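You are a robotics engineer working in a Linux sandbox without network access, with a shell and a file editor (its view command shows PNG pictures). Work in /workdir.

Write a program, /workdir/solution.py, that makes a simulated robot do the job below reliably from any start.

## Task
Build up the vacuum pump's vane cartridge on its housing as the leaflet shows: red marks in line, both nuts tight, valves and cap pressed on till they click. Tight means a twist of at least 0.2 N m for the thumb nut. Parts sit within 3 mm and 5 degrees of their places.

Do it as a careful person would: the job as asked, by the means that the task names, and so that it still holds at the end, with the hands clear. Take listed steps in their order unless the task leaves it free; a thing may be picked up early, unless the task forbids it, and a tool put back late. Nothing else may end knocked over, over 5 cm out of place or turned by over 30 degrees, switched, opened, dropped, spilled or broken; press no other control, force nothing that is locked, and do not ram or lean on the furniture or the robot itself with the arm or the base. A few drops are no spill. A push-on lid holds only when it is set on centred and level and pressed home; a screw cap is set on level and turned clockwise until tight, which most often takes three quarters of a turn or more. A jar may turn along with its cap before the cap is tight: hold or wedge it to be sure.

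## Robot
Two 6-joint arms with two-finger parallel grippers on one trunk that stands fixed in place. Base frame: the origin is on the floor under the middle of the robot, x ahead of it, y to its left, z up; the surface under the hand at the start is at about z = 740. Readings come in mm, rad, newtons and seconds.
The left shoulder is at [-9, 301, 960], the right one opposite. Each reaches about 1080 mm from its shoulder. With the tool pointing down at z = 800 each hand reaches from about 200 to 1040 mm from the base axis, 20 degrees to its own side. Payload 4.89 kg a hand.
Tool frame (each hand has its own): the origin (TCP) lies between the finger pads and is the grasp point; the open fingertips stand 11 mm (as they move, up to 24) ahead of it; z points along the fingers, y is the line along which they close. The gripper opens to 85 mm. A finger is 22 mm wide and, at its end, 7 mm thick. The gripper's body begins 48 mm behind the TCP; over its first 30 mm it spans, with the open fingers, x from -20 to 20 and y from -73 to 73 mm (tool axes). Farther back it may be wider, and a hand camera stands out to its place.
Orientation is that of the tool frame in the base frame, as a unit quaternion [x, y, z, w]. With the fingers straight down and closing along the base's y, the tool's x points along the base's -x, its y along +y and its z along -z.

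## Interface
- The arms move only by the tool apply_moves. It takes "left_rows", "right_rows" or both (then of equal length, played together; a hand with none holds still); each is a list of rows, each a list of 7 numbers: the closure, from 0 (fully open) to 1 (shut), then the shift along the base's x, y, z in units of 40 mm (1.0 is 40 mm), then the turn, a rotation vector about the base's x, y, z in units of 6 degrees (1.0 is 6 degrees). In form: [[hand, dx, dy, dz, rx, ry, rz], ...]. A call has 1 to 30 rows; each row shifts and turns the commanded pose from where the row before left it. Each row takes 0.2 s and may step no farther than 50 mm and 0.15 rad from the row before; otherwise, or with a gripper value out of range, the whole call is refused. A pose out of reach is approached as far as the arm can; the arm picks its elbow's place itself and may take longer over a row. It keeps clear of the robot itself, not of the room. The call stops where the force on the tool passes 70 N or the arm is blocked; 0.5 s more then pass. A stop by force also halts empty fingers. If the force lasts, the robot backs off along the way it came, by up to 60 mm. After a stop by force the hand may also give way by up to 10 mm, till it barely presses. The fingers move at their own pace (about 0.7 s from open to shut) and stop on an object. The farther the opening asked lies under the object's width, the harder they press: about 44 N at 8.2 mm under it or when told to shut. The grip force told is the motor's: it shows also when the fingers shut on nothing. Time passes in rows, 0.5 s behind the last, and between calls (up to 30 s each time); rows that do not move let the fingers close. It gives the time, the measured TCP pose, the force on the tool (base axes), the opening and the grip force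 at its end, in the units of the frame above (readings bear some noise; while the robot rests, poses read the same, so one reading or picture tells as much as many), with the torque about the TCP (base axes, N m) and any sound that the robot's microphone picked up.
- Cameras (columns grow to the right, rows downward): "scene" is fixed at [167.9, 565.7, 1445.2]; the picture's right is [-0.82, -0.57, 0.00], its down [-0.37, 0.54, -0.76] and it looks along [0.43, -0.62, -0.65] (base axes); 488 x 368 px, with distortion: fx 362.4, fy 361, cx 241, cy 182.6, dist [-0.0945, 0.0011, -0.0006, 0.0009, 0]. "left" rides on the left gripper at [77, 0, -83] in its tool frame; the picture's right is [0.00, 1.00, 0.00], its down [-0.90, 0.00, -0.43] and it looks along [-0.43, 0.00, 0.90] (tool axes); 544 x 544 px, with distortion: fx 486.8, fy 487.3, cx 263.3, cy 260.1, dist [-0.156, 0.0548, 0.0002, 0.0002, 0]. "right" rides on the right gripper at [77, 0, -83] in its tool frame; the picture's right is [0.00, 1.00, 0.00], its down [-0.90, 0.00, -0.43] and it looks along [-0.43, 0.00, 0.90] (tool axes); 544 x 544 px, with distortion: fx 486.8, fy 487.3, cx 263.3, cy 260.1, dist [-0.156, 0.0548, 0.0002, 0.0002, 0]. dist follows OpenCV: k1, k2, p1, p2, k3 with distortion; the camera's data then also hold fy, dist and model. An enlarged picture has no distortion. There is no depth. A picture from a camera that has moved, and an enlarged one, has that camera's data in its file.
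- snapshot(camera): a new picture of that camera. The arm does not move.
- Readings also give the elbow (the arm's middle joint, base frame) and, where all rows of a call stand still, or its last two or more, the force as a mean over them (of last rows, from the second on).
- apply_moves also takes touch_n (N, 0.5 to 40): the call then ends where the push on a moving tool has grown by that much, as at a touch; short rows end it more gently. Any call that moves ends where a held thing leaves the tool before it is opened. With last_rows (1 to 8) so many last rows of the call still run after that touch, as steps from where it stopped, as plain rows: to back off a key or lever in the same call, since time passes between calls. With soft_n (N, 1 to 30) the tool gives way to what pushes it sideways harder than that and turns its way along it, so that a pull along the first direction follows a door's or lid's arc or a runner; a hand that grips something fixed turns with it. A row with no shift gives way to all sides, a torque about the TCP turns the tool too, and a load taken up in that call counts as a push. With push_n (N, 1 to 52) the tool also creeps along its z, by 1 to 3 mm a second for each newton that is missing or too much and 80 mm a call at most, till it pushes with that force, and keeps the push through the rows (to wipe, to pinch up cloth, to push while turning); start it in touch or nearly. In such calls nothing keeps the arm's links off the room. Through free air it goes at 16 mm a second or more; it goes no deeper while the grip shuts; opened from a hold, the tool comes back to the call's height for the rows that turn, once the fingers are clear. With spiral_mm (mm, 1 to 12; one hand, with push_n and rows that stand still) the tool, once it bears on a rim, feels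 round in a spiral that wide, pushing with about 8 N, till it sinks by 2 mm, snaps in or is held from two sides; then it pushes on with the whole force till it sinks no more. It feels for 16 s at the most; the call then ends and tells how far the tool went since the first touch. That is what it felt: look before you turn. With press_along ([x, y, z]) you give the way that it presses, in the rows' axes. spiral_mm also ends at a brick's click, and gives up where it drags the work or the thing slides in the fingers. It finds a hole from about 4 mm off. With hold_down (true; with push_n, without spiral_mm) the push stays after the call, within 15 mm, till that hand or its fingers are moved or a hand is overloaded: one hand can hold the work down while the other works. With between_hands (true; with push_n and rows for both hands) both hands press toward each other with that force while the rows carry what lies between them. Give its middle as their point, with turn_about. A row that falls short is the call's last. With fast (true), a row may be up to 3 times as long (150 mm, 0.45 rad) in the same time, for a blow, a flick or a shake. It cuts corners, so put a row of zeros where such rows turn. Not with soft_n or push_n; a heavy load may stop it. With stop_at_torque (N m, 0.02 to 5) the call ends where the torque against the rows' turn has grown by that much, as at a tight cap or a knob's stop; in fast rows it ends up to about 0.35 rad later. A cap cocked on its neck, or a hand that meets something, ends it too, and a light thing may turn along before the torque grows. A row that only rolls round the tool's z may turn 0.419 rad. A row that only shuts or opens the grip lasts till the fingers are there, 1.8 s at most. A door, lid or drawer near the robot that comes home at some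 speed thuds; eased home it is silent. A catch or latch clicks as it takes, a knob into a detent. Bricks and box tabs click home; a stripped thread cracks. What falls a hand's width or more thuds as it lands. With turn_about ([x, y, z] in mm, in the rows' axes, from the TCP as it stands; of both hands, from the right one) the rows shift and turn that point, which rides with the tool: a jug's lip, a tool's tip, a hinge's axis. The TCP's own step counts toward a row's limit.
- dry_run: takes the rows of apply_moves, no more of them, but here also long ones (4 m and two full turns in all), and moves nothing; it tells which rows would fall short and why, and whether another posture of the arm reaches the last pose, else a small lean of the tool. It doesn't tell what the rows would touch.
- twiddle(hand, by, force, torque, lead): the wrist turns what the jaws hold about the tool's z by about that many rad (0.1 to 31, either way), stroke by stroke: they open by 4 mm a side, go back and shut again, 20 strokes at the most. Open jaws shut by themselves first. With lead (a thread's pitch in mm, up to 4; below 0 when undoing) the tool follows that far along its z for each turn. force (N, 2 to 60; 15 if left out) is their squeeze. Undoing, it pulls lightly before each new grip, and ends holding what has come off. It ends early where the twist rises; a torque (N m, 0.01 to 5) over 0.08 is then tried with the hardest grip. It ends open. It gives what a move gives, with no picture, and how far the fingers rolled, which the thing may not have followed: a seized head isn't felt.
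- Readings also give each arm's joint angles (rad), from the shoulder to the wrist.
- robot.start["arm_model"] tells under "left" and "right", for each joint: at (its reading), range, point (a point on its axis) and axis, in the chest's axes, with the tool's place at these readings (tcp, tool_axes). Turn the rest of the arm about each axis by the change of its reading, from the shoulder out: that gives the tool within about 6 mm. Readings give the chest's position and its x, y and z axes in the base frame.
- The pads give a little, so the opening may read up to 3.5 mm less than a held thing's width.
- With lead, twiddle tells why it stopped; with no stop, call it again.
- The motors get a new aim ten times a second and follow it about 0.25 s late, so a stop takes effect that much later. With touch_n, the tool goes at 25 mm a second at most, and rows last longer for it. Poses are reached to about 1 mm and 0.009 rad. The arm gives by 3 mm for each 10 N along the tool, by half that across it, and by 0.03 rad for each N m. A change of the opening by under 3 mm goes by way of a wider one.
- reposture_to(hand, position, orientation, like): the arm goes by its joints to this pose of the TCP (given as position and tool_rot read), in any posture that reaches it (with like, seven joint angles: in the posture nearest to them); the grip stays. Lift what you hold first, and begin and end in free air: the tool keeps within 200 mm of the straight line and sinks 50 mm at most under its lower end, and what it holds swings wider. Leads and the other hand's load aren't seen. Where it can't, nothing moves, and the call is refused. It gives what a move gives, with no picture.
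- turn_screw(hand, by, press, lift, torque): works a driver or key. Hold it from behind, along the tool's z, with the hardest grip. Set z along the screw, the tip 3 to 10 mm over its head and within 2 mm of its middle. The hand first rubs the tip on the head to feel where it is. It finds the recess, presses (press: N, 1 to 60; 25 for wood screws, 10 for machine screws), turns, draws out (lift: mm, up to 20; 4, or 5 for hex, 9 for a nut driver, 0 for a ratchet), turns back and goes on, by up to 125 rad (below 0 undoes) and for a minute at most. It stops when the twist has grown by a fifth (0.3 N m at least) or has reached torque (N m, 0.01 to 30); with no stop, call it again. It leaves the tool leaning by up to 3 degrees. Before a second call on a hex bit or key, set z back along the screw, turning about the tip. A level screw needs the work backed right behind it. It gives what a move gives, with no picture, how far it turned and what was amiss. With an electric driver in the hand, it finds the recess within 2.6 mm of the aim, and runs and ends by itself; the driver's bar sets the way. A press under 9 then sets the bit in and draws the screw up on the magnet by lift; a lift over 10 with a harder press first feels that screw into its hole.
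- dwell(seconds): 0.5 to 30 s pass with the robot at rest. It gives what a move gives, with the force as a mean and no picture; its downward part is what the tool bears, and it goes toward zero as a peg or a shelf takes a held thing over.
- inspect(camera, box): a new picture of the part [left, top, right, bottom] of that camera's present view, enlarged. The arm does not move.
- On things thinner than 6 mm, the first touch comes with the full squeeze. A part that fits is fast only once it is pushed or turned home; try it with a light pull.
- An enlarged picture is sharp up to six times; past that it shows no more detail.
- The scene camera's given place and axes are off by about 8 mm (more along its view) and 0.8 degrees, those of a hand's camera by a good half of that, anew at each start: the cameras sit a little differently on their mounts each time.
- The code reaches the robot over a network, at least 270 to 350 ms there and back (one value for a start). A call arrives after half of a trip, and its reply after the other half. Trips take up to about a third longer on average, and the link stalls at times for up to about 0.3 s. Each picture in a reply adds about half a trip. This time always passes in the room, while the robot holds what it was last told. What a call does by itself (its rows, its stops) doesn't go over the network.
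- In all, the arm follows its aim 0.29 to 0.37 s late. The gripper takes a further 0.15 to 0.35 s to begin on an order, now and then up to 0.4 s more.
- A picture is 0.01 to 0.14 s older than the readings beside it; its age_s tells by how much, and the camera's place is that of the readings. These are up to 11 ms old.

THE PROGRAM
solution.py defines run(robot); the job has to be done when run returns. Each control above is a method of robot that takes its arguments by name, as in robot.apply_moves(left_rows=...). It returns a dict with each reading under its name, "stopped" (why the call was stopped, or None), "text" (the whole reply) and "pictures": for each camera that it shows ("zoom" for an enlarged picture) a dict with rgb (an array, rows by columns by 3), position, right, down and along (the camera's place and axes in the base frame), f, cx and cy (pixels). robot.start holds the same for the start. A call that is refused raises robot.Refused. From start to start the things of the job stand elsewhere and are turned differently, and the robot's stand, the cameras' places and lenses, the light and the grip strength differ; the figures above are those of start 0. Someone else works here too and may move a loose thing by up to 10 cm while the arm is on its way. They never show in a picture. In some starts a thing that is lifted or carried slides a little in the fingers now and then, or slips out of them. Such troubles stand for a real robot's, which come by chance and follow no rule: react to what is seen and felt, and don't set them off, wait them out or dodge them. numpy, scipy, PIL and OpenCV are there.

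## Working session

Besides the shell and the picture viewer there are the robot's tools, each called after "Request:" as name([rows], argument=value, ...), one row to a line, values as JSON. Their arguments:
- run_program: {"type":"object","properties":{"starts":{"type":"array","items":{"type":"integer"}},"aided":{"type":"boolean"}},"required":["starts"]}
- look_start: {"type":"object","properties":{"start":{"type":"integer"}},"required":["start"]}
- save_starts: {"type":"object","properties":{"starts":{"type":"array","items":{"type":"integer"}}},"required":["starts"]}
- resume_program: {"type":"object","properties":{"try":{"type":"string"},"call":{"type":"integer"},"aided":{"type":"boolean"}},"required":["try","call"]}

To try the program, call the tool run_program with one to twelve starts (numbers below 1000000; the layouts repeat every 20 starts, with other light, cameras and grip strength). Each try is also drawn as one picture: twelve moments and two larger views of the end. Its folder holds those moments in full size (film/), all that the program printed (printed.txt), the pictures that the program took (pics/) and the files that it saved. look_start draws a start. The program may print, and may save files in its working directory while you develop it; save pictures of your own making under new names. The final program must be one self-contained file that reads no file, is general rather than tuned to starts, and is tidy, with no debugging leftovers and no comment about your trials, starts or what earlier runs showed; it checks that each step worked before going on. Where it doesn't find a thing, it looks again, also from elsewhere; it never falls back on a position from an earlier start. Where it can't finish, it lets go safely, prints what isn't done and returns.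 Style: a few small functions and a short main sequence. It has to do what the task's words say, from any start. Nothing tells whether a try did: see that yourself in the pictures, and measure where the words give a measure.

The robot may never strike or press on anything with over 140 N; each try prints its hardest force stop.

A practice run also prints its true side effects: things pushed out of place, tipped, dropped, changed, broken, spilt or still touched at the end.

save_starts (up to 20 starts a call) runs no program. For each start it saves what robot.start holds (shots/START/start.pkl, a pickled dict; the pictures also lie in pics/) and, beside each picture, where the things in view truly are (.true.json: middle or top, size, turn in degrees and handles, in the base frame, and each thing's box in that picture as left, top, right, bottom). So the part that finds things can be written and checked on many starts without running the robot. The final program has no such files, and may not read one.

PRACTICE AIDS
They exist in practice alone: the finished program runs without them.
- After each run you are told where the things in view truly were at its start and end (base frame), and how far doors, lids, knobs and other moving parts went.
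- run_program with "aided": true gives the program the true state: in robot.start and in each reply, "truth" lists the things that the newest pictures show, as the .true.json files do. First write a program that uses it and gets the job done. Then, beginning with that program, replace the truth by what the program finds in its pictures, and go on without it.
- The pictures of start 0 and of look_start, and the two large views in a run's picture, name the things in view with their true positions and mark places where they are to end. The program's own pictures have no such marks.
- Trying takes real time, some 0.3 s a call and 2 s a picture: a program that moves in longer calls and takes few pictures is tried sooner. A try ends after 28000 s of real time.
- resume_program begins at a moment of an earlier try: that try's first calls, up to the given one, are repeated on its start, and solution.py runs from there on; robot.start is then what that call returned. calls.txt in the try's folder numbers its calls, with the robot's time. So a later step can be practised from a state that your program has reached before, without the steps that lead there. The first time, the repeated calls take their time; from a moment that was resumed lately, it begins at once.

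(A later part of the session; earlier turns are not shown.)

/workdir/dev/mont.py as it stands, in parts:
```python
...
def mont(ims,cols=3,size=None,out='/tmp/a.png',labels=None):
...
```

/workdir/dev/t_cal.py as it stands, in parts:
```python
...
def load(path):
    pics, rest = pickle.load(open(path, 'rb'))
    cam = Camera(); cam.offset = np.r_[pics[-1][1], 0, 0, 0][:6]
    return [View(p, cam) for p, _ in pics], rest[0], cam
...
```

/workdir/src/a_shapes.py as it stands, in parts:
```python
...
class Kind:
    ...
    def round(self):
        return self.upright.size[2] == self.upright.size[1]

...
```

Request:
run_program(starts=[272,273,274,275,276,277,278,279,280,281,282,283])

```text
start 272: the program ran to its end; ended at 1266 s after 447 calls; force stops 0; side effects: none; picture: runs/037_start272/film.png
truly, at the start (base frame, mm): shaft seal middle [835.0, 160.0, 744.0], turned -50.0 degrees; tall rotor middle [512.0, 6.0, 752.0], turned 94.0 degrees; tall stator middle [690.0, -124.0, 752.0], turned -85.0 degrees; tall vane middle [828.0, -206.0, 764.0], turned -90.0 degrees; tall vane middle [828.0, -242.0, 764.0], turned -90.0 degrees; short rotor middle [695.0, 106.0, 748.0], turned -3.0 degrees; short stator middle [650.0, 262.0, 748.0], turned -102.0 degrees; short vane middle [614.0, -256.0, 748.0], turned -157.0 degrees; short vane middle [943.0, -333.0, 748.0], turned 56.0 degrees; middle plate middle [924.0, 240.0, 745.0], turned 125.0 degrees; end cover middle [528.0, -96.0, 749.0], turned 179.0 degrees; dowel pin middle [864.0, -224.0, 794.0], turned -90.0 degrees; spacer collar middle [609.0, -197.0, 745.0], turned -145.0 degrees; dowel pin middle [864.0, -296.0, 794.0], turned -90.0 degrees; spacer collar middle [622.0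, -274.0, 745.0], turned 69.0 degrees; thumb nut middle [687.0, -362.0, 747.0], turned 101.0 degrees
truly, at the end (base frame, mm): tall stator middle [816.0, -60.0, 792.0], turned -90.0 degrees; short stator middle [816.0, -60.0, 822.0], turned -90.0 degrees; middle plate middle [816.0, -60.0, 809.0], turned -90.0 degrees; end cover middle [816.0, -60.0, 839.0], turned -90.0 degrees; dowel pin middle [796.0, -34.0, 810.0], turned -70.0 degrees; spacer collar middle [815.0, -23.0, 847.0], turned -164.0 degrees; dowel pin middle [796.0, -86.0, 810.0], turned -80.0 degrees; spacer collar middle [815.0, -97.0, 847.0], turned 78.0 degrees; thumb nut middle [816.0, -23.0, 859.0], turned 82.0 degrees; exhaust valve middle [835.0, -77.0, 848.0], turned -165.0 degrees; thumb nut middle [816.0, -97.0, 859.0], turned -81.0 degrees; exhaust valve middle [835.0, -43.0, 848.0], turned -128.0 degrees; bearing cap middle [816.0, -60.0, 848.0], turned 177.0 degrees; spreader disc middle [676.0, 400.0, 745.0], turned -90.0 degrees; brass strainer middle [676.0, 495.0, 745.0], turned -90.0 degrees

start 273: the program ran to its end; ended at 1328 s after 462 calls; force stops 0; side effects: none; picture: runs/037_start273/film.png
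truly, at the start (base frame, mm): shaft seal middle [583.0, -128.0, 744.0], turned 73.0 degrees; tall rotor middle [558.0, 255.0, 752.0], turned 13.0 degrees; tall stator middle [503.0, -17.0, 752.0], turned 5.0 degrees; tall vane middle [728.0, -206.0, 764.0], turned -90.0 degrees; tall vane middle [728.0, -242.0, 764.0], turned -90.0 degrees; short rotor middle [676.0, 295.0, 748.0], turned 104.0 degrees; short stator middle [653.0, 126.0, 748.0], turned -65.0 degrees; short vane middle [701.0, 14.0, 748.0], turned 171.0 degrees; short vane middle [499.0, -404.0, 748.0], turned 157.0 degrees; middle plate middle [779.0, 86.0, 745.0], turned 172.0 degrees; end cover middle [555.0, -211.0, 749.0], turned 92.0 degrees; dowel pin middle [764.0, -224.0, 794.0], turned -90.0 degrees; spacer collar middle [789.0, -22.0, 745.0], turned -177.0 degrees; dowel pin middle [764.0, -296.0, 794.0], turned -90.0 degrees; spacer collar middle [773.0, -125.0, 745.0], turned 77.0 degrees; thumb nut middle [687.0, -344.0, 747.0], turned 7.0 degrees
truly, at the end (base frame, mm): tall stator middle [716.0, -60.0, 792.0], turned -90.0 degrees; short rotor middle [716.0, -60.0, 822.0], turned 90.0 degrees; short stator middle [716.0, -60.0, 822.0], turned -90.0 degrees; short vane middle [716.0, -74.0, 822.0], turned 90.0 degrees; middle plate middle [716.0, -60.0, 809.0], turned -90.0 degrees; end cover middle [716.0, -60.0, 839.0], turned -90.0 degrees; dowel pin middle [695.0, -34.0, 810.0], turned -68.0 degrees; spacer collar middle [716.0, -97.0, 847.0], turned 165.0 degrees; dowel pin middle [696.0, -86.0, 810.0], turned -80.0 degrees; spacer collar middle [716.0, -23.0, 847.0], turned -83.0 degrees; thumb nut middle [716.0, -23.0, 859.0], turned -10.0 degrees; exhaust valve middle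 [735.0, -43.0, 848.0], turned 132.0 degrees; thumb nut middle [716.0, -97.0, 859.0], turned -16.0 degrees; exhaust valve middle [735.0, -77.0, 848.0], turned -20.0 degrees; bearing cap middle [716.0, -60.0, 848.0], turned -102.0 degrees; spreader disc middle [576.0, 400.0, 745.0], turned -90.0 degrees
the tall rotor is not where it seemed to be

start 274: the program ran to its end; ended at 1289 s after 428 calls; force stops 0; side effects: none; picture: runs/037_start274/film.png
truly, at the start (base frame, mm): shaft seal middle [602.0, -333.0, 744.0], turned 58.0 degrees; tall rotor middle [680.0, 61.0, 752.0], turned 68.0 degrees; tall stator middle [574.0, 27.0, 752.0], turned 11.0 degrees; tall vane middle [728.0, -306.0, 764.0], turned -90.0 degrees; tall vane middle [728.0, -342.0, 764.0], turned -90.0 degrees; short rotor middle [742.0, 58.0, 748.0], turned 110.0 degrees; short stator middle [722.0, -37.0, 748.0], turned 92.0 degrees; short vane middle [594.0, -282.0, 748.0], turned -15.0 degrees; short vane middle [639.0, -111.0, 748.0], turned 104.0 degrees; middle plate middle [730.0, 158.0, 745.0], turned 37.0 degrees; end cover middle [504.0, -85.0, 749.0], turned 163.0 degrees; dowel pin middle [764.0, -324.0, 794.0], turned -90.0 degrees; spacer collar middle [548.0, -395.0, 745.0], turned -176.0 degrees; dowel pin middle [764.0, -396.0, 794.0], turned -90.0 degrees; spacer collar middle [551.0, -310.0, 745.0], turned 84.0 degrees; thumb nut middle [624.0, -402.0, 747.0], turned 11.0 degrees
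truly, at the end (base frame, mm): tall stator middle [716.0, -160.0, 792.0], turned -90.0 degrees; short rotor middle [716.0, -159.0, 822.0], turned 89.0 degrees; short stator middle [716.0, -160.0, 822.0], turned -90.0 degrees; middle plate middle [716.0, -160.0, 809.0], turned -90.0 degrees; end cover middle [716.0, -160.0, 839.0], turned -90.0 degrees; dowel pin middle [695.0, -134.0, 810.0], turned -80.0 degrees; spacer collar middle [717.0, -123.0, 847.0], turned -152.0 degrees; dowel pin middle [696.0, -186.0, 810.0], turned -70.0 degrees; spacer collar middle [716.0, -197.0, 847.0], turned 93.0 degrees; thumb nut middle [716.0, -123.0, 859.0], turned -2.0 degrees; exhaust valve middle [735.0, -143.0, 848.0], turned 123.0 degrees; thumb nut middle [716.0, -197.0, 859.0], turned -10.0 degrees; exhaust valve middle [735.0, -177.0, 848.0], turned -61.0 degrees; bearing cap middle [716.0, -160.0, 848.0], turned -123.0 degrees; spreader disc middle [576.0, 300.0, 745.0], turned -90.0 degrees; paper cartridge middle [676.0, 300.0, 766.0], turned -90.0 degrees

start 275: the program ran to its end; ended at 1389 s after 474 calls; force stops 0; side effects: none; picture: runs/037_start275/film.png
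truly, at the start (base frame, mm): shaft seal middle [765.0, 15.0, 744.0], turned -20.0 degrees; tall rotor middle [614.0, 44.0, 752.0], turned 30.0 degrees; tall stator middle [696.0, 305.0, 752.0], turned 106.0 degrees; tall vane middle [828.0, -206.0, 764.0], turned -90.0 degrees; tall vane middle [828.0, -242.0, 764.0], turned -90.0 degrees; short rotor middle [516.0, 121.0, 748.0], turned 133.0 degrees; short stator middle [741.0, 175.0, 748.0], turned -38.0 degrees; short vane middle [762.0, -40.0, 748.0], turned -95.0 degrees; short vane middle [902.0, -366.0, 748.0], turned -77.0 degrees; middle plate middle [858.0, 61.0, 745.0], turned -78.0 degrees; end cover middle [646.0, -59.0, 749.0], turned -162.0 degrees; dowel pin middle [864.0, -224.0, 794.0], turned -90.0 degrees; spacer collar middle [958.0, -324.0, 745.0], turned 30.0 degrees; dowel pin middle [864.0, -296.0, 794.0], turned -90.0 degrees; spacer collar middle [724.0, -213.0, 745.0], turned 174.0 degrees; thumb nut middle [784.0, -371.0, 747.0], turned -28.0 degrees
truly, at the end (base frame, mm): tall stator middle [816.0, -60.0, 792.0], turned -90.0 degrees; short stator middle [816.0, -60.0, 822.0], turned -90.0 degrees; short vane middle [816.0, -74.0, 822.0], turned 91.0 degrees; middle plate middle [816.0, -60.0, 809.0], turned -90.0 degrees; end cover middle [816.0, -60.0, 839.0], turned -90.0 degrees; dowel pin middle [796.0, -34.0, 810.0], turned -70.0 degrees; spacer collar middle [815.0, -97.0, 847.0], turned 8.0 degrees; dowel pin middle [795.0, -86.0, 810.0], turned -80.0 degrees; spacer collar middle [816.0, -23.0, 847.0], turned 177.0 degrees; thumb nut middle [816.0, -23.0, 859.0], turned -52.0 degrees; exhaust valve middle [835.0, -77.0, 848.0], turned 122.0 degrees; thumb nut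 middle [816.0, -97.0, 859.0], turned 152.0 degrees; exhaust valve middle [835.0, -43.0, 848.0], turned 47.0 degrees; bearing cap middle [815.0, -60.0, 848.0], turned -153.0 degrees; spreader disc middle [676.0, 400.0, 745.0], turned -90.0 degrees; brass strainer middle [676.0, 495.0, 745.0], turned -90.0 degrees

start 276: the program ran to its end; ended at 1599 s after 566 calls; force stops 0; side effects: none; picture: runs/037_start276/film.png
truly, at the start (base frame, mm): shaft seal middle [596.0, -224.0, 744.0], turned -13.0 degrees; tall rotor middle [776.0, 227.0, 752.0], turned 18.0 degrees; tall stator middle [690.0, -123.0, 752.0], turned -69.0 degrees; tall vane middle [828.0, -206.0, 764.0], turned -90.0 degrees; tall vane middle [828.0, -242.0, 764.0], turned -90.0 degrees; short rotor middle [571.0, 30.0, 748.0], turned -85.0 degrees; short stator middle [660.0, 134.0, 748.0], turned -118.0 degrees; short vane middle [662.0, -222.0, 748.0], turned 155.0 degrees; short vane middle [898.0, -128.0, 748.0], turned 6.0 degrees; middle plate middle [779.0, 65.0, 745.0], turned 77.0 degrees; end cover middle [559.0, -98.0, 749.0], turned -124.0 degrees; dowel pin middle [864.0, -224.0, 794.0], turned -90.0 degrees; spacer collar middle [676.0, -260.0, 745.0], turned -167.0 degrees; dowel pin middle [864.0, -296.0, 794.0], turned -90.0 degrees; spacer collar middle [929.0, -355.0, 745.0], turned 162.0 degrees; thumb nut middle [646.0, 44.0, 747.0], turned 140.0 degrees
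truly, at the end (base frame, mm): tall stator middle [816.0, -59.0, 792.0], turned -90.0 degrees; short stator middle [816.0, -60.0, 822.0], turned -90.0 degrees; middle plate middle [816.0, -60.0, 809.0], turned -90.0 degrees; end cover middle [816.0, -60.0, 839.0], turned -90.0 degrees; dowel pin middle [795.0, -34.0, 810.0], turned -70.0 degrees; spacer collar middle [816.0, -23.0, 847.0], turned -160.0 degrees; dowel pin middle [796.0, -86.0, 810.0], turned -69.0 degrees; spacer collar middle [816.0, -96.0, 847.0], turned 179.0 degrees; thumb nut middle [816.0, -97.0, 859.0], turned 172.0 degrees; exhaust valve middle [835.0, -77.0, 848.0], turned 173.0 degrees; thumb nut middle [816.0, -23.0, 859.0], turned -134.0 degrees; exhaust valve middle [835.0, -43.0, 848.0], turned 102.0 degrees; bearing cap middle [816.0, -60.0, 848.0], turned 82.0 degrees
the short stator has left the fingers
the short stator is not where it seemed to be
the dowel pin has left the fingers
the thumb nut has left the fingers
the thumb nut has left the fingers

start 277: the program ran to its end; ended at 1287 s after 464 calls; force stops 0; side effects: none; picture: runs/037_start277/film.png
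truly, at the start (base frame, mm): shaft seal middle [517.0, -179.0, 744.0], turned -140.0 degrees; tall rotor middle [588.0, 203.0, 752.0], turned 68.0 degrees; tall stator middle [557.0, 107.0, 752.0], turned 118.0 degrees; tall vane middle [728.0, -206.0, 764.0], turned -90.0 degrees; tall vane middle [728.0, -242.0, 764.0], turned -90.0 degrees; short rotor middle [733.0, 270.0, 748.0], turned 142.0 degrees; short stator middle [655.0, 77.0, 748.0], turned 86.0 degrees; short vane middle [728.0, -137.0, 748.0], turned -73.0 degrees; short vane middle [625.0, -211.0, 748.0], turned -25.0 degrees; middle plate middle [924.0, 215.0, 745.0], turned 3.0 degrees; end cover middle [578.0, -46.0, 749.0], turned 94.0 degrees; dowel pin middle [764.0, -224.0, 794.0], turned -90.0 degrees; spacer collar middle [665.0, -282.0, 745.0], turned 45.0 degrees; dowel pin middle [764.0, -296.0, 794.0], turned -90.0 degrees; spacer collar middle [602.0, -294.0, 745.0], turned -131.0 degrees; thumb nut middle [375.0, -295.0, 747.0], turned 64.0 degrees
truly, at the end (base frame, mm): tall stator middle [716.0, -60.0, 792.0], turned -90.0 degrees; short rotor middle [716.0, -60.0, 822.0], turned 90.0 degrees; short stator middle [716.0, -60.0, 822.0], turned -91.0 degrees; middle plate middle [716.0, -60.0, 809.0], turned -90.0 degrees; end cover middle [716.0, -60.0, 839.0], turned -91.0 degrees; dowel pin middle [696.0, -34.0, 810.0], turned -69.0 degrees; spacer collar middle [715.0, -97.0, 847.0], turned 66.0 degrees; dowel pin middle [696.0, -86.0, 810.0], turned -79.0 degrees; spacer collar middle [716.0, -23.0, 847.0], turned -130.0 degrees; thumb nut middle [716.0, -23.0, 859.0], turned 53.0 degrees; exhaust valve middle [735.0, -43.0, 848.0], turned 27.0 degrees; thumb nut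 middle [716.0, -97.0, 859.0], turned -82.0 degrees; exhaust valve middle [735.0, -77.0, 848.0], turned 29.0 degrees; bearing cap middle [716.0, -60.0, 848.0], turned -73.0 degrees; brass strainer middle [576.0, 495.0, 745.0], turned -90.0 degrees; paper cartridge middle [676.0, 400.0, 766.0], turned -90.0 degrees

start 278: the program ran to its end; ended at 1321 s after 458 calls; force stops 0; side effects: none; picture: runs/037_start278/film.png
truly, at the start (base frame, mm): shaft seal middle [578.0, -449.0, 744.0], turned 147.0 degrees; tall rotor middle [683.0, 130.0, 752.0], turned 30.0 degrees; tall stator middle [750.0, 41.0, 752.0], turned 171.0 degrees; tall vane middle [728.0, -256.0, 764.0], turned -90.0 degrees; tall vane middle [728.0, -292.0, 764.0], turned -90.0 degrees; short rotor middle [555.0, 134.0, 748.0], turned 113.0 degrees; short stator middle [483.0, -75.0, 748.0], turned -99.0 degrees; short vane middle [517.0, -194.0, 748.0], turned 174.0 degrees; short vane middle [682.0, -119.0, 760.0], turned -63.0 degrees; middle plate middle [786.0, 277.0, 745.0], turned 7.0 degrees; end cover middle [384.0, -22.0, 749.0], turned 91.0 degrees; dowel pin middle [764.0, -274.0, 794.0], turned -90.0 degrees; spacer collar middle [569.0, -266.0, 745.0], turned 137.0 degrees; dowel pin middle [764.0, -346.0, 794.0], turned -90.0 degrees; spacer collar middle [780.0, -183.0, 745.0], turned -118.0 degrees; thumb nut middle [425.0, -231.0, 747.0], turned 51.0 degrees
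truly, at the end (base frame, mm): tall stator middle [716.0, -110.0, 792.0], turned -90.0 degrees; short rotor middle [716.0, -110.0, 822.0], turned 90.0 degrees; short stator middle [716.0, -110.0, 822.0], turned -90.0 degrees; middle plate middle [716.0, -110.0, 809.0], turned -90.0 degrees; end cover middle [716.0, -110.0, 839.0], turned -90.0 degrees; dowel pin middle [696.0, -84.0, 810.0], turned -71.0 degrees; spacer collar middle [717.0, -147.0, 847.0], turned 147.0 degrees; dowel pin middle [696.0, -136.0, 810.0], turned -80.0 degrees; spacer collar middle [715.0, -72.0, 847.0], turned -112.0 degrees; thumb nut middle [716.0, -147.0, 859.0], turned 18.0 degrees; exhaust valve middle [735.0, -127.0, 848.0], turned -66.0 degrees; thumb nut middle [716.0, -73.0, 859.0], turned -12.0 degrees; exhaust valve middle [735.0, -93.0, 848.0], turned -122.0 degrees; bearing cap middle [716.0, -110.0, 848.0], turned 79.0 degrees; spreader disc middle [576.0, 350.0, 745.0], turned -90.0 degrees; brass strainer middle [576.0, 445.0, 745.0], turned -90.0 degrees

start 279: the program ran to its end; ended at 1232 s after 410 calls; force stops 0; side effects: none; picture: runs/037_start279/film.png
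truly, at the start (base frame, mm): shaft seal middle [623.0, -274.0, 744.0], turned -107.0 degrees; tall rotor middle [684.0, 23.0, 752.0], turned 159.0 degrees; tall stator middle [450.0, 91.0, 752.0], turned -20.0 degrees; tall vane middle [728.0, -256.0, 764.0], turned -90.0 degrees; tall vane middle [728.0, -292.0, 764.0], turned -90.0 degrees; short rotor middle [684.0, 111.0, 748.0], turned -88.0 degrees; short stator middle [584.0, 36.0, 748.0], turned -172.0 degrees; short vane middle [618.0, -326.0, 748.0], turned -69.0 degrees; short vane middle [757.0, -466.0, 748.0], turned -28.0 degrees; middle plate middle [719.0, 269.0, 745.0], turned 175.0 degrees; end cover middle [615.0, -73.0, 749.0], turned -32.0 degrees; dowel pin middle [764.0, -274.0, 794.0], turned -90.0 degrees; spacer collar middle [445.0, -237.0, 745.0], turned -68.0 degrees; dowel pin middle [764.0, -346.0, 794.0], turned -90.0 degrees; spacer collar middle [564.0, -300.0, 745.0], turned 145.0 degrees; thumb nut middle [446.0, -337.0, 747.0], turned -142.0 degrees
truly, at the end (base frame, mm): tall stator middle [717.0, -110.0, 792.0], turned -90.0 degrees; short rotor middle [716.0, -110.0, 822.0], turned -92.0 degrees; short stator middle [716.0, -110.0, 822.0], turned -90.0 degrees; middle plate middle [716.0, -109.0, 809.0], turned -90.0 degrees; end cover middle [716.0, -110.0, 839.0], turned -90.0 degrees; dowel pin middle [696.0, -84.0, 810.0], turned -70.0 degrees; spacer collar middle [716.0, -146.0, 847.0], turned -65.0 degrees; dowel pin middle [695.0, -136.0, 810.0], turned -80.0 degrees; spacer collar middle [716.0, -72.0, 847.0], turned 146.0 degrees; thumb nut middle [716.0, -147.0, 859.0], turned -158.0 degrees; exhaust valve middle [735.0, -93.0, 848.0], turned 132.0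 degrees; thumb nut middle [716.0, -73.0, 859.0], turned 127.0 degrees; exhaust valve middle [735.0, -127.0, 848.0], turned -59.0 degrees; bearing cap middle [716.0, -110.0, 848.0], turned -113.0 degrees; spreader disc middle [576.0, 350.0, 745.0], turned -90.0 degrees; paper cartridge middle [676.0, 350.0, 766.0], turned -90.0 degrees

start 280: the program ran to its end; ended at 1570 s after 578 calls; force stops 0; side effects: none; picture: runs/037_start280/film.png
truly, at the start (base frame, mm): shaft seal middle [790.0, -171.0, 744.0], turned 15.0 degrees; tall rotor middle [780.0, -56.0, 752.0], turned -8.0 degrees; tall stator middle [534.0, 112.0, 752.0], turned -99.0 degrees; tall vane middle [728.0, -206.0, 764.0], turned -90.0 degrees; tall vane middle [728.0, -242.0, 764.0], turned -90.0 degrees; short rotor middle [660.0, 210.0, 748.0], turned -47.0 degrees; short stator middle [565.0, 302.0, 748.0], turned -32.0 degrees; short vane middle [629.0, -102.0, 748.0], turned -17.0 degrees; short vane middle [653.0, -1.0, 748.0], turned 47.0 degrees; middle plate middle [658.0, 77.0, 745.0], turned 112.0 degrees; end cover middle [544.0, -347.0, 749.0], turned 80.0 degrees; dowel pin middle [764.0, -224.0, 794.0], turned -90.0 degrees; spacer collar middle [575.0, -249.0, 745.0], turned -172.0 degrees; dowel pin middle [764.0, -296.0, 794.0], turned -90.0 degrees; spacer collar middle [508.0, -437.0, 745.0], turned 32.0 degrees; thumb nut middle [501.0, -75.0, 747.0], turned -77.0 degrees
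truly, at the end (base frame, mm): tall stator middle [716.0, -59.0, 792.0], turned -90.0 degrees; short stator middle [716.0, -59.0, 822.0], turned -90.0 degrees; middle plate middle [716.0, -59.0, 809.0], turned -90.0 degrees; end cover middle [716.0, -60.0, 839.0], turned -90.0 degrees; dowel pin middle [695.0, -34.0, 810.0], turned -70.0 degrees; spacer collar middle [716.0, -97.0, 847.0], turned -162.0 degrees; dowel pin middle [696.0, -85.0, 810.0], turned -93.0 degrees; spacer collar middle [716.0, -23.0, 847.0], turned 75.0 degrees; thumb nut middle [716.0, -97.0, 859.0], turned -116.0 degrees; exhaust valve middle [735.0, -77.0, 848.0], turned -103.0 degrees; thumb nut middle [716.0, -23.0, 859.0], turned 96.0 degrees; exhaust valve middle [735.0, -43.0, 848.0], turned 37.0 degrees; bearing cap middle [716.0, -60.0, 848.0], turned 134.0 degrees; spreader disc middle [576.0, 400.0, 745.0], turned -90.0 degrees; brass strainer middle [576.0, 495.0, 745.0], turned -90.0 degrees; paper cartridge middle [676.0, 400.0, 766.0], turned -90.0 degrees
the tall rotor has left the fingers
the short vane has left the fingers
the dowel pin has left the fingers
the dowel pin has left the fingers

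start 281: the program ran to its end; ended at 1278 s after 455 calls; force stops 0; side effects: none; picture: runs/037_start281/film.png
truly, at the start (base frame, mm): shaft seal middle [511.0, 52.0, 744.0], turned -141.0 degrees; tall rotor middle [698.0, 191.0, 752.0], turned -34.0 degrees; tall stator middle [625.0, 95.0, 752.0], turned 154.0 degrees; tall vane middle [728.0, -206.0, 764.0], turned -90.0 degrees; tall vane middle [728.0, -242.0, 764.0], turned -90.0 degrees; short rotor middle [716.0, 271.0, 748.0], turned -143.0 degrees; short stator middle [600.0, 207.0, 748.0], turned 88.0 degrees; short vane middle [649.0, -221.0, 748.0], turned 38.0 degrees; short vane middle [711.0, -121.0, 760.0], turned 88.0 degrees; middle plate middle [746.0, 74.0, 745.0], turned 77.0 degrees; end cover middle [597.0, -81.0, 749.0], turned -57.0 degrees; dowel pin middle [764.0, -224.0, 794.0], turned -90.0 degrees; spacer collar middle [495.0, 147.0, 745.0], turned 174.0 degrees; dowel pin middle [764.0, -296.0, 794.0], turned -90.0 degrees; spacer collar middle [802.0, -131.0, 745.0], turned -57.0 degrees; thumb nut middle [585.0, -356.0, 747.0], turned -56.0 degrees
truly, at the end (base frame, mm): tall stator middle [716.0, -60.0, 792.0], turned -90.0 degrees; short stator middle [716.0, -60.0, 822.0], turned -90.0 degrees; middle plate middle [716.0, -60.0, 809.0], turned -90.0 degrees; end cover middle [716.0, -60.0, 839.0], turned -90.0 degrees; dowel pin middle [696.0, -34.0, 810.0], turned -69.0 degrees; spacer collar middle [715.0, -23.0, 847.0], turned 176.0 degrees; dowel pin middle [696.0, -86.0, 810.0], turned -80.0 degrees; spacer collar middle [715.0, -97.0, 847.0], turned -57.0 degrees; thumb nut middle [716.0, -23.0, 859.0], turned -87.0 degrees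; exhaust valve middle [735.0, -77.0, 848.0], turned 108.0 degrees; thumb nut middle [716.0, -97.0, 859.0], turned 169.0 degrees; exhaust valve middle [735.0, -43.0, 848.0], turned 3.0 degrees; bearing cap middle [716.0, -60.0, 848.0], turned -64.0 degrees; paper cartridge middle [676.0, 400.0, 766.0], turned -90.0 degrees
the tall rotor has left the fingers
the thumb nut is not where it seemed to be

start 282: the program ran to its end; ended at 1183 s after 430 calls; force stops 0; side effects: none; picture: runs/037_start282/film.png
truly, at the start (base frame, mm): shaft seal middle [635.0, -330.0, 744.0], turned -177.0 degrees; tall rotor middle [634.0, -138.0, 752.0], turned 124.0 degrees; tall stator middle [454.0, 95.0, 752.0], turned -83.0 degrees; tall vane middle [728.0, -206.0, 764.0], turned -90.0 degrees; tall vane middle [728.0, -242.0, 764.0], turned -90.0 degrees; short rotor middle [855.0, 257.0, 748.0], turned -50.0 degrees; short stator middle [740.0, 84.0, 748.0], turned -91.0 degrees; short vane middle [653.0, 64.0, 748.0], turned 81.0 degrees; short vane middle [605.0, -23.0, 748.0], turned -131.0 degrees; middle plate middle [629.0, 232.0, 745.0], turned 0.0 degrees; end cover middle [469.0, -216.0, 749.0], turned -52.0 degrees; dowel pin middle [764.0, -224.0, 794.0], turned -90.0 degrees; spacer collar middle [639.0, 77.0, 745.0], turned -7.0 degrees; dowel pin middle [764.0, -296.0, 794.0], turned -90.0 degrees; spacer collar middle [575.0, -174.0, 745.0], turned 142.0 degrees; thumb nut middle [426.0, -22.0, 747.0], turned 149.0 degrees
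truly, at the end (base frame, mm): tall stator middle [716.0, -60.0, 792.0], turned -90.0 degrees; short rotor middle [716.0, -59.0, 822.0], turned -90.0 degrees; short stator middle [716.0, -60.0, 822.0], turned -90.0 degrees; middle plate middle [716.0, -60.0, 809.0], turned -90.0 degrees; end cover middle [716.0, -59.0, 839.0], turned -90.0 degrees; dowel pin middle [695.0, -33.0, 810.0], turned -70.0 degrees; spacer collar middle [716.0, -97.0, 847.0], turned -26.0 degrees; dowel pin middle [696.0, -86.0, 810.0], turned -80.0 degrees; spacer collar middle [715.0, -23.0, 847.0], turned 152.0 degrees; thumb nut middle [716.0, -97.0, 859.0], turned 93.0 degrees; exhaust valve middle [735.0, -42.0, 848.0], turned -131.0 degrees; thumb nut middle [716.0, -23.0, 859.0], turned 144.0 degrees; exhaust valve middle [735.0, -76.0, 848.0], turned 157.0 degrees; bearing cap middle [716.0, -59.0, 848.0], turned -45.0 degrees; spreader disc middle [576.0, 400.0, 745.0], turned -90.0 degrees; brass strainer middle [576.0, 495.0, 745.0], turned -90.0 degrees
the short stator is not where it seemed to be

start 283: the program ran to its end; ended at 1274 s after 473 calls; force stops 0; side effects: none; picture: runs/037_start283/film.png
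truly, at the start (base frame, mm): shaft seal middle [802.0, -173.0, 744.0], turned 113.0 degrees; tall rotor middle [553.0, 241.0, 752.0], turned 148.0 degrees; tall stator middle [607.0, 116.0, 752.0], turned -117.0 degrees; tall vane middle [728.0, -206.0, 764.0], turned -90.0 degrees; tall vane middle [728.0, -242.0, 764.0], turned -90.0 degrees; short rotor middle [418.0, 7.0, 748.0], turned 120.0 degrees; short stator middle [684.0, 261.0, 748.0], turned -80.0 degrees; short vane middle [609.0, 33.0, 748.0], turned 173.0 degrees; short vane middle [618.0, -385.0, 748.0], turned -127.0 degrees; middle plate middle [732.0, 139.0, 745.0], turned -83.0 degrees; end cover middle [539.0, -260.0, 749.0], turned 90.0 degrees; dowel pin middle [764.0, -224.0, 794.0], turned -90.0 degrees; spacer collar middle [567.0, -30.0, 745.0], turned -11.0 degrees; dowel pin middle [764.0, -296.0, 794.0], turned -90.0 degrees; spacer collar middle [516.0, -127.0, 745.0], turned -140.0 degrees; thumb nut middle [800.0, -17.0, 747.0], turned -38.0 degrees
truly, at the end (base frame, mm): tall stator middle [716.0, -60.0, 792.0], turned -90.0 degrees; short stator middle [716.0, -60.0, 822.0], turned -90.0 degrees; short vane middle [716.0, -75.0, 822.0], turned -91.0 degrees; middle plate middle [716.0, -60.0, 809.0], turned -90.0 degrees; end cover middle [716.0, -60.0, 839.0], turned -90.0 degrees; dowel pin middle [695.0, -34.0, 810.0], turned -70.0 degrees; spacer collar middle [716.0, -97.0, 847.0], turned -28.0 degrees; dowel pin middle [696.0, -86.0, 810.0], turned -80.0 degrees; spacer collar middle [716.0, -22.0, 847.0], turned -151.0 degrees; thumb nut middle [716.0, -23.0, 859.0], turned -97.0 degrees; exhaust valve middle [735.0, -77.0, 848.0], turned -42.0 degrees; thumb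 nut middle [716.0, -97.0, 859.0], turned -153.0 degrees; exhaust valve middle [735.0, -43.0, 848.0], turned 80.0 degrees; bearing cap middle [716.0, -60.0, 848.0], turned -143.0 degrees; spreader disc middle [576.0, 400.0, 745.0], turned -90.0 degrees; brass strainer middle [576.0, 495.0, 745.0], turned -90.0 degrees
the tall stator is not where it seemed to be
the end cover has left the fingers
the thumb nut has left the fingers
```

```bash
cd /workdir && ls runs/037_start276/ runs/037_start276/pics | head -20; ls runs/037_start276/pics | wc -l; ls runs/037_start276/pics | tail -4; f=$(ls runs/037_start276/pics/*.json | tail -1); cat $f | head -c 600
```

```text
runs/037_start276/:
calls.txt
film
film.png
pics
printed.txt
solution.py

runs/037_start276/pics:
000_left.json
000_left.png
000_right.json
000_right.png
000_scene.json
000_scene.png
003_right.json
003_right.png
006_right.json
006_right.png
009_right.json
290
613_zoom.json
613_zoom.png
626_zoom.json
626_zoom.png
{"position": [718.4, -57.8, 982.4], "right": [0.0009, 1.0, -0.0053], "down": [0.8545, 0.002, 0.5195], "along": [0.5195, -0.0049, -0.8545], "f": 668.4, "cx": 267.3, "cy": 204.9, "age_s": 0.014}
```

View /workdir/runs/037_start276/film.png

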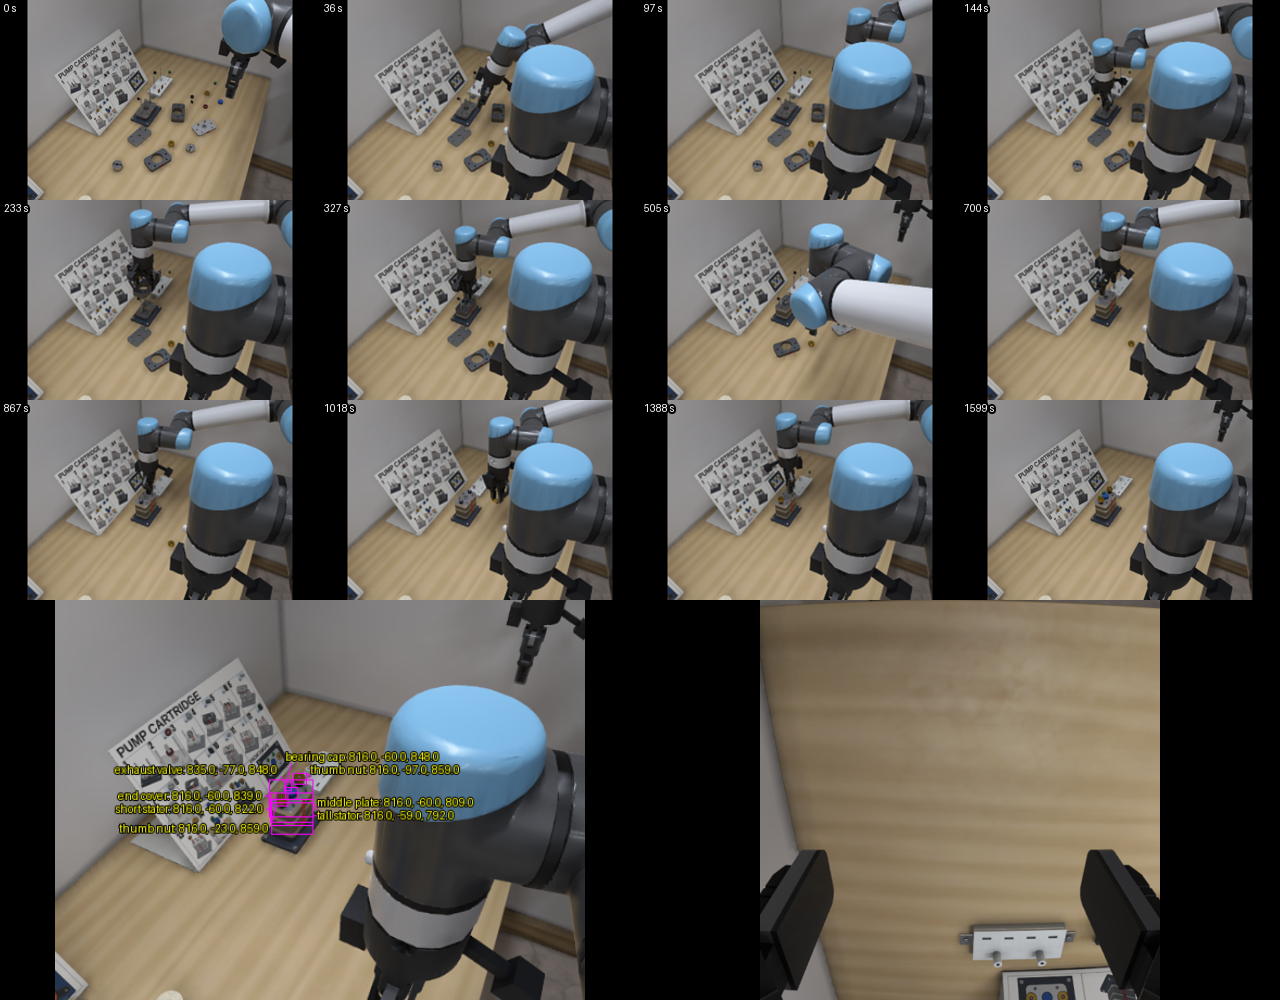

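```bash
cd /workdir && cat > dev/hidden.py <<'EOF'
import sys, glob, json, cv2, numpy as np
sys.path.insert(0, 'dev'); from mont import mont
ims, labels = [], []
for d in sorted(glob.glob(f'runs/{sys.argv[1]}_start*')):
    checks = []
    for f in sorted(glob.glob(d + '/pics/*_zoom.json'), key=lambda f: int(f.split('/')[-1].split('_')[0])):
        j = json.load(open(f))
        if abs(j['along'][0] - .52) < .025 and abs(j['along'][1]) < .03 and abs(j['position'][2] - 982) < 14:
            im = cv2.imread(f[:-4] + 'png'); h = len(im)
            ray = np.array(j['along']) + (h / 2 - j['cy']) / j['f'] * np.array(j['down'])
            checks.append((ray[2] / ray[0] * 99.3, im))
    z0 = checks[0][0] + 1
    for z in (-1, 24, 50):
        im = [im for zz, im in checks if abs(zz - z0 - z) < 4.5][-1]; h = len(im)
        im = im[int(.27 * h):int(.73 * h), int(.27 * h):int(.73 * h)]
        ims.append(np.uint8(255 * (im / 255) ** 0.7)); labels.append(d[-3:])
mont(ims, 6, 250, labels=labels)
EOF
python3 dev/hidden.py 037
```

```text
Traceback (most recent call last):
  File "/workdir/dev/hidden.py", line 14, in <module>
    im = [im for zz, im in checks if abs(zz - z0 - z) < 4.5][-1]; h = len(im)
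         ~~~~~~~~~~~~~~~~~~~~~~~~~~~~~~~~~~~~~~~~~~~~~~~~~~~^^^^
IndexError: list index out of range
```

View /tmp/a.png

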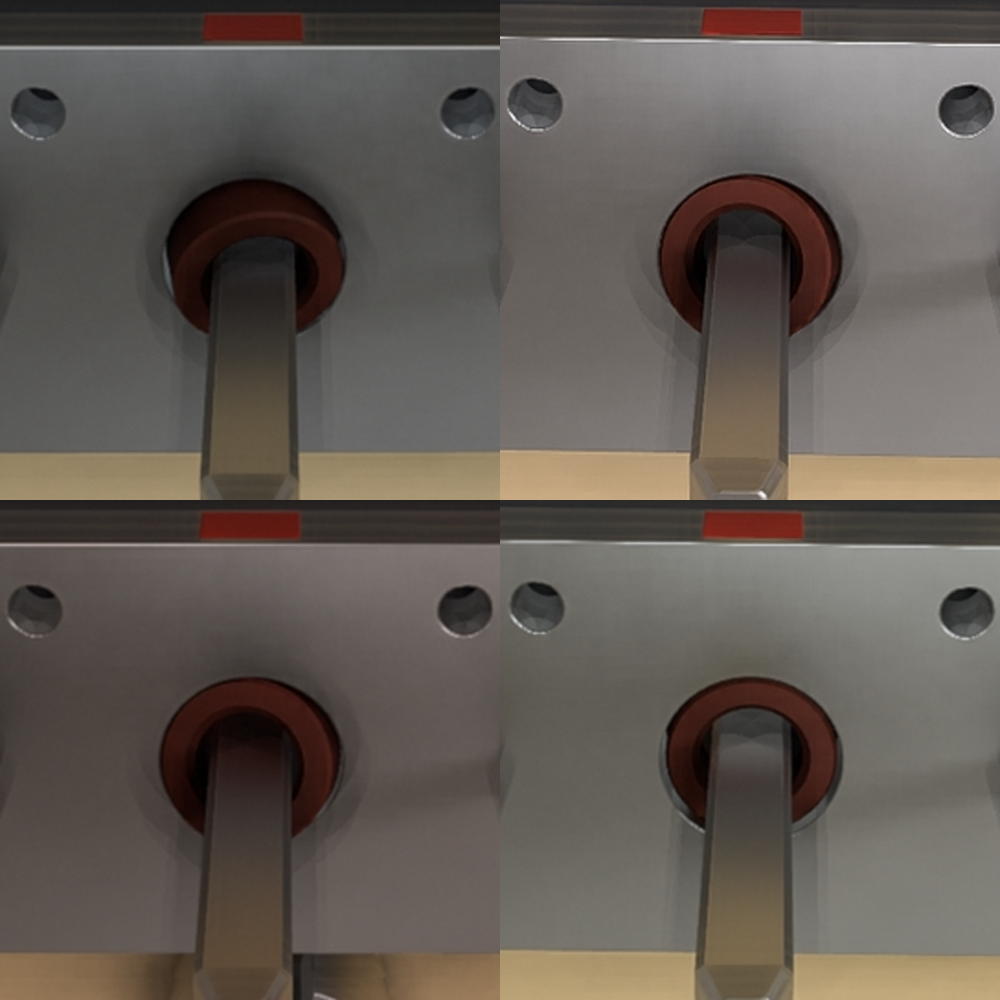

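```bash
cd /workdir && sed -i 's/^    z0 = checks\[0\]\[0\] + 1/    z0 = checks[0][0] + 1; print(d, [round(zz - z0) for zz, _ in checks])/' dev/hidden.py && python3 dev/hidden.py 037 2>&1 | head
```

```text
runs/037_start272 [-1, -3, 25, 28, 30, 31, 33, 57, 56, 57, 56, 72, 70, 72, 84, 79, 100, 99, 84, 84, 83]
Traceback (most recent call last):
  File "/workdir/dev/hidden.py", line 14, in <module>
    im = [im for zz, im in checks if abs(zz - z0 - z) < 4.5][-1]; h = len(im)
         ~~~~~~~~~~~~~~~~~~~~~~~~~~~~~~~~~~~~~~~~~~~~~~~~~~~^^^^
IndexError: list index out of range
```

```bash
cd /workdir && python3 - <<'EOF'
s=open('dev/hidden.py').read()
s=s.replace("; print(d, [round(zz - z0) for zz, _ in checks])","").replace("for z in (-1, 24, 50):","for z, back in ((12, -1), (47, -2), (64, -1)):").replace("if abs(zz - z0 - z) < 4.5][-1]","if zz - z0 < z][back]")
open('dev/hidden.py','w').write(s)
EOF
rm /tmp/a.png; python3 dev/hidden.py 037
```

```text
(no output)
```

View /tmp/a.png

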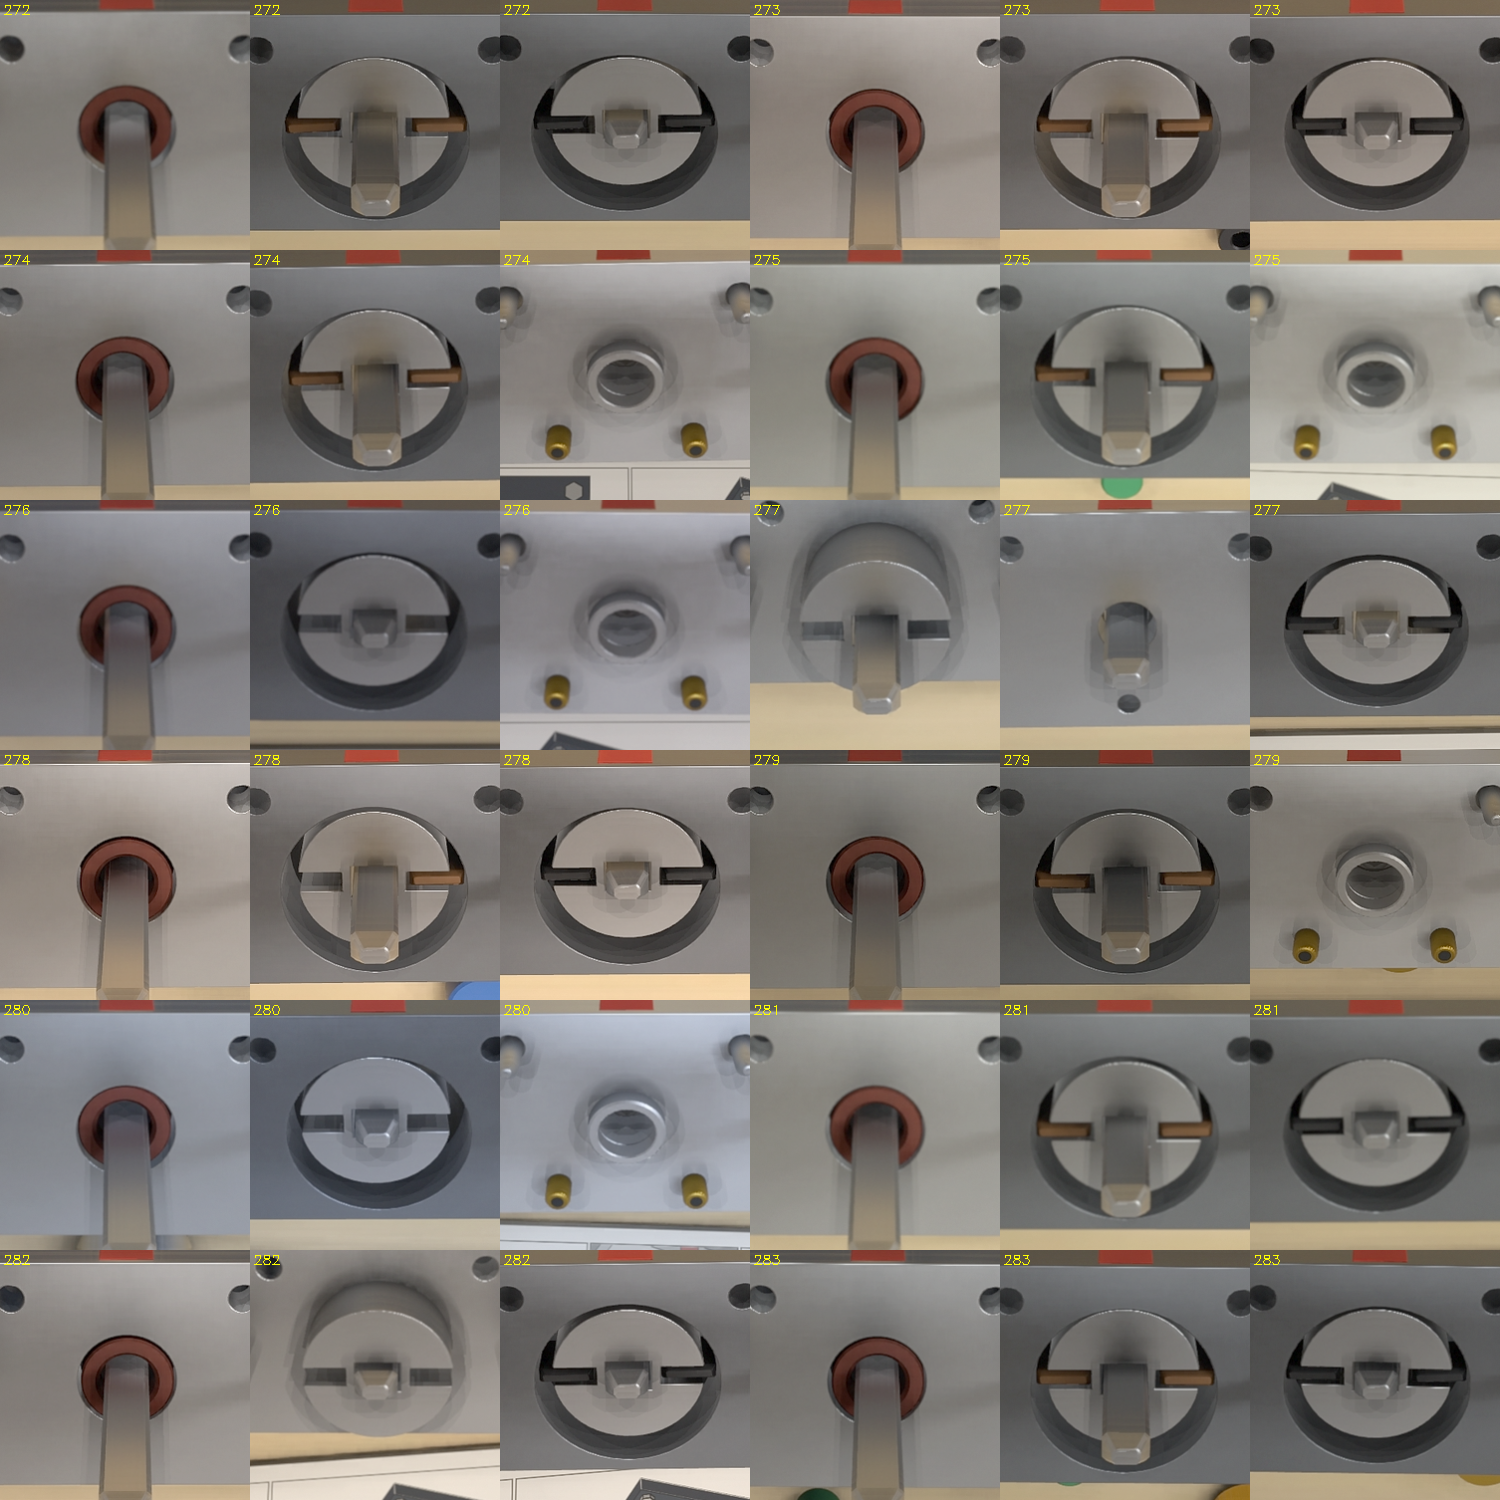

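```bash
cd /workdir && cat > dev/hidden.py <<'EOF'
import sys, glob, json, cv2, numpy as np
sys.path.insert(0, 'dev'); from mont import mont
ims, labels = [], []
for s in sys.argv[2:]:
    d = f'runs/{sys.argv[1]}_start{s}'; row = []
    for f in sorted(glob.glob(d + '/pics/*_zoom.json'), key=lambda f: int(f.split('/')[-1].split('_')[0])):
        j = json.load(open(f))
        if abs(j['along'][0] - .52) < .03 and abs(j['along'][1]) < .04 and abs(j['position'][2] - 982) < 18:
            im = cv2.imread(f[:-4] + 'png'); h = len(im)
            row.append(np.uint8(255 * (im[int(.3 * h):int(.7 * h), int(.3 * h):int(.7 * h)] / 255) ** 0.7))
    ims += row[1:14]; labels += [s] + [''] * 12
mont(ims, 13, 140, labels=labels)
EOF
rm /tmp/a.png; python3 dev/hidden.py 037 274 275 276 277 278 279 280 282
```

```text
(no output)
```

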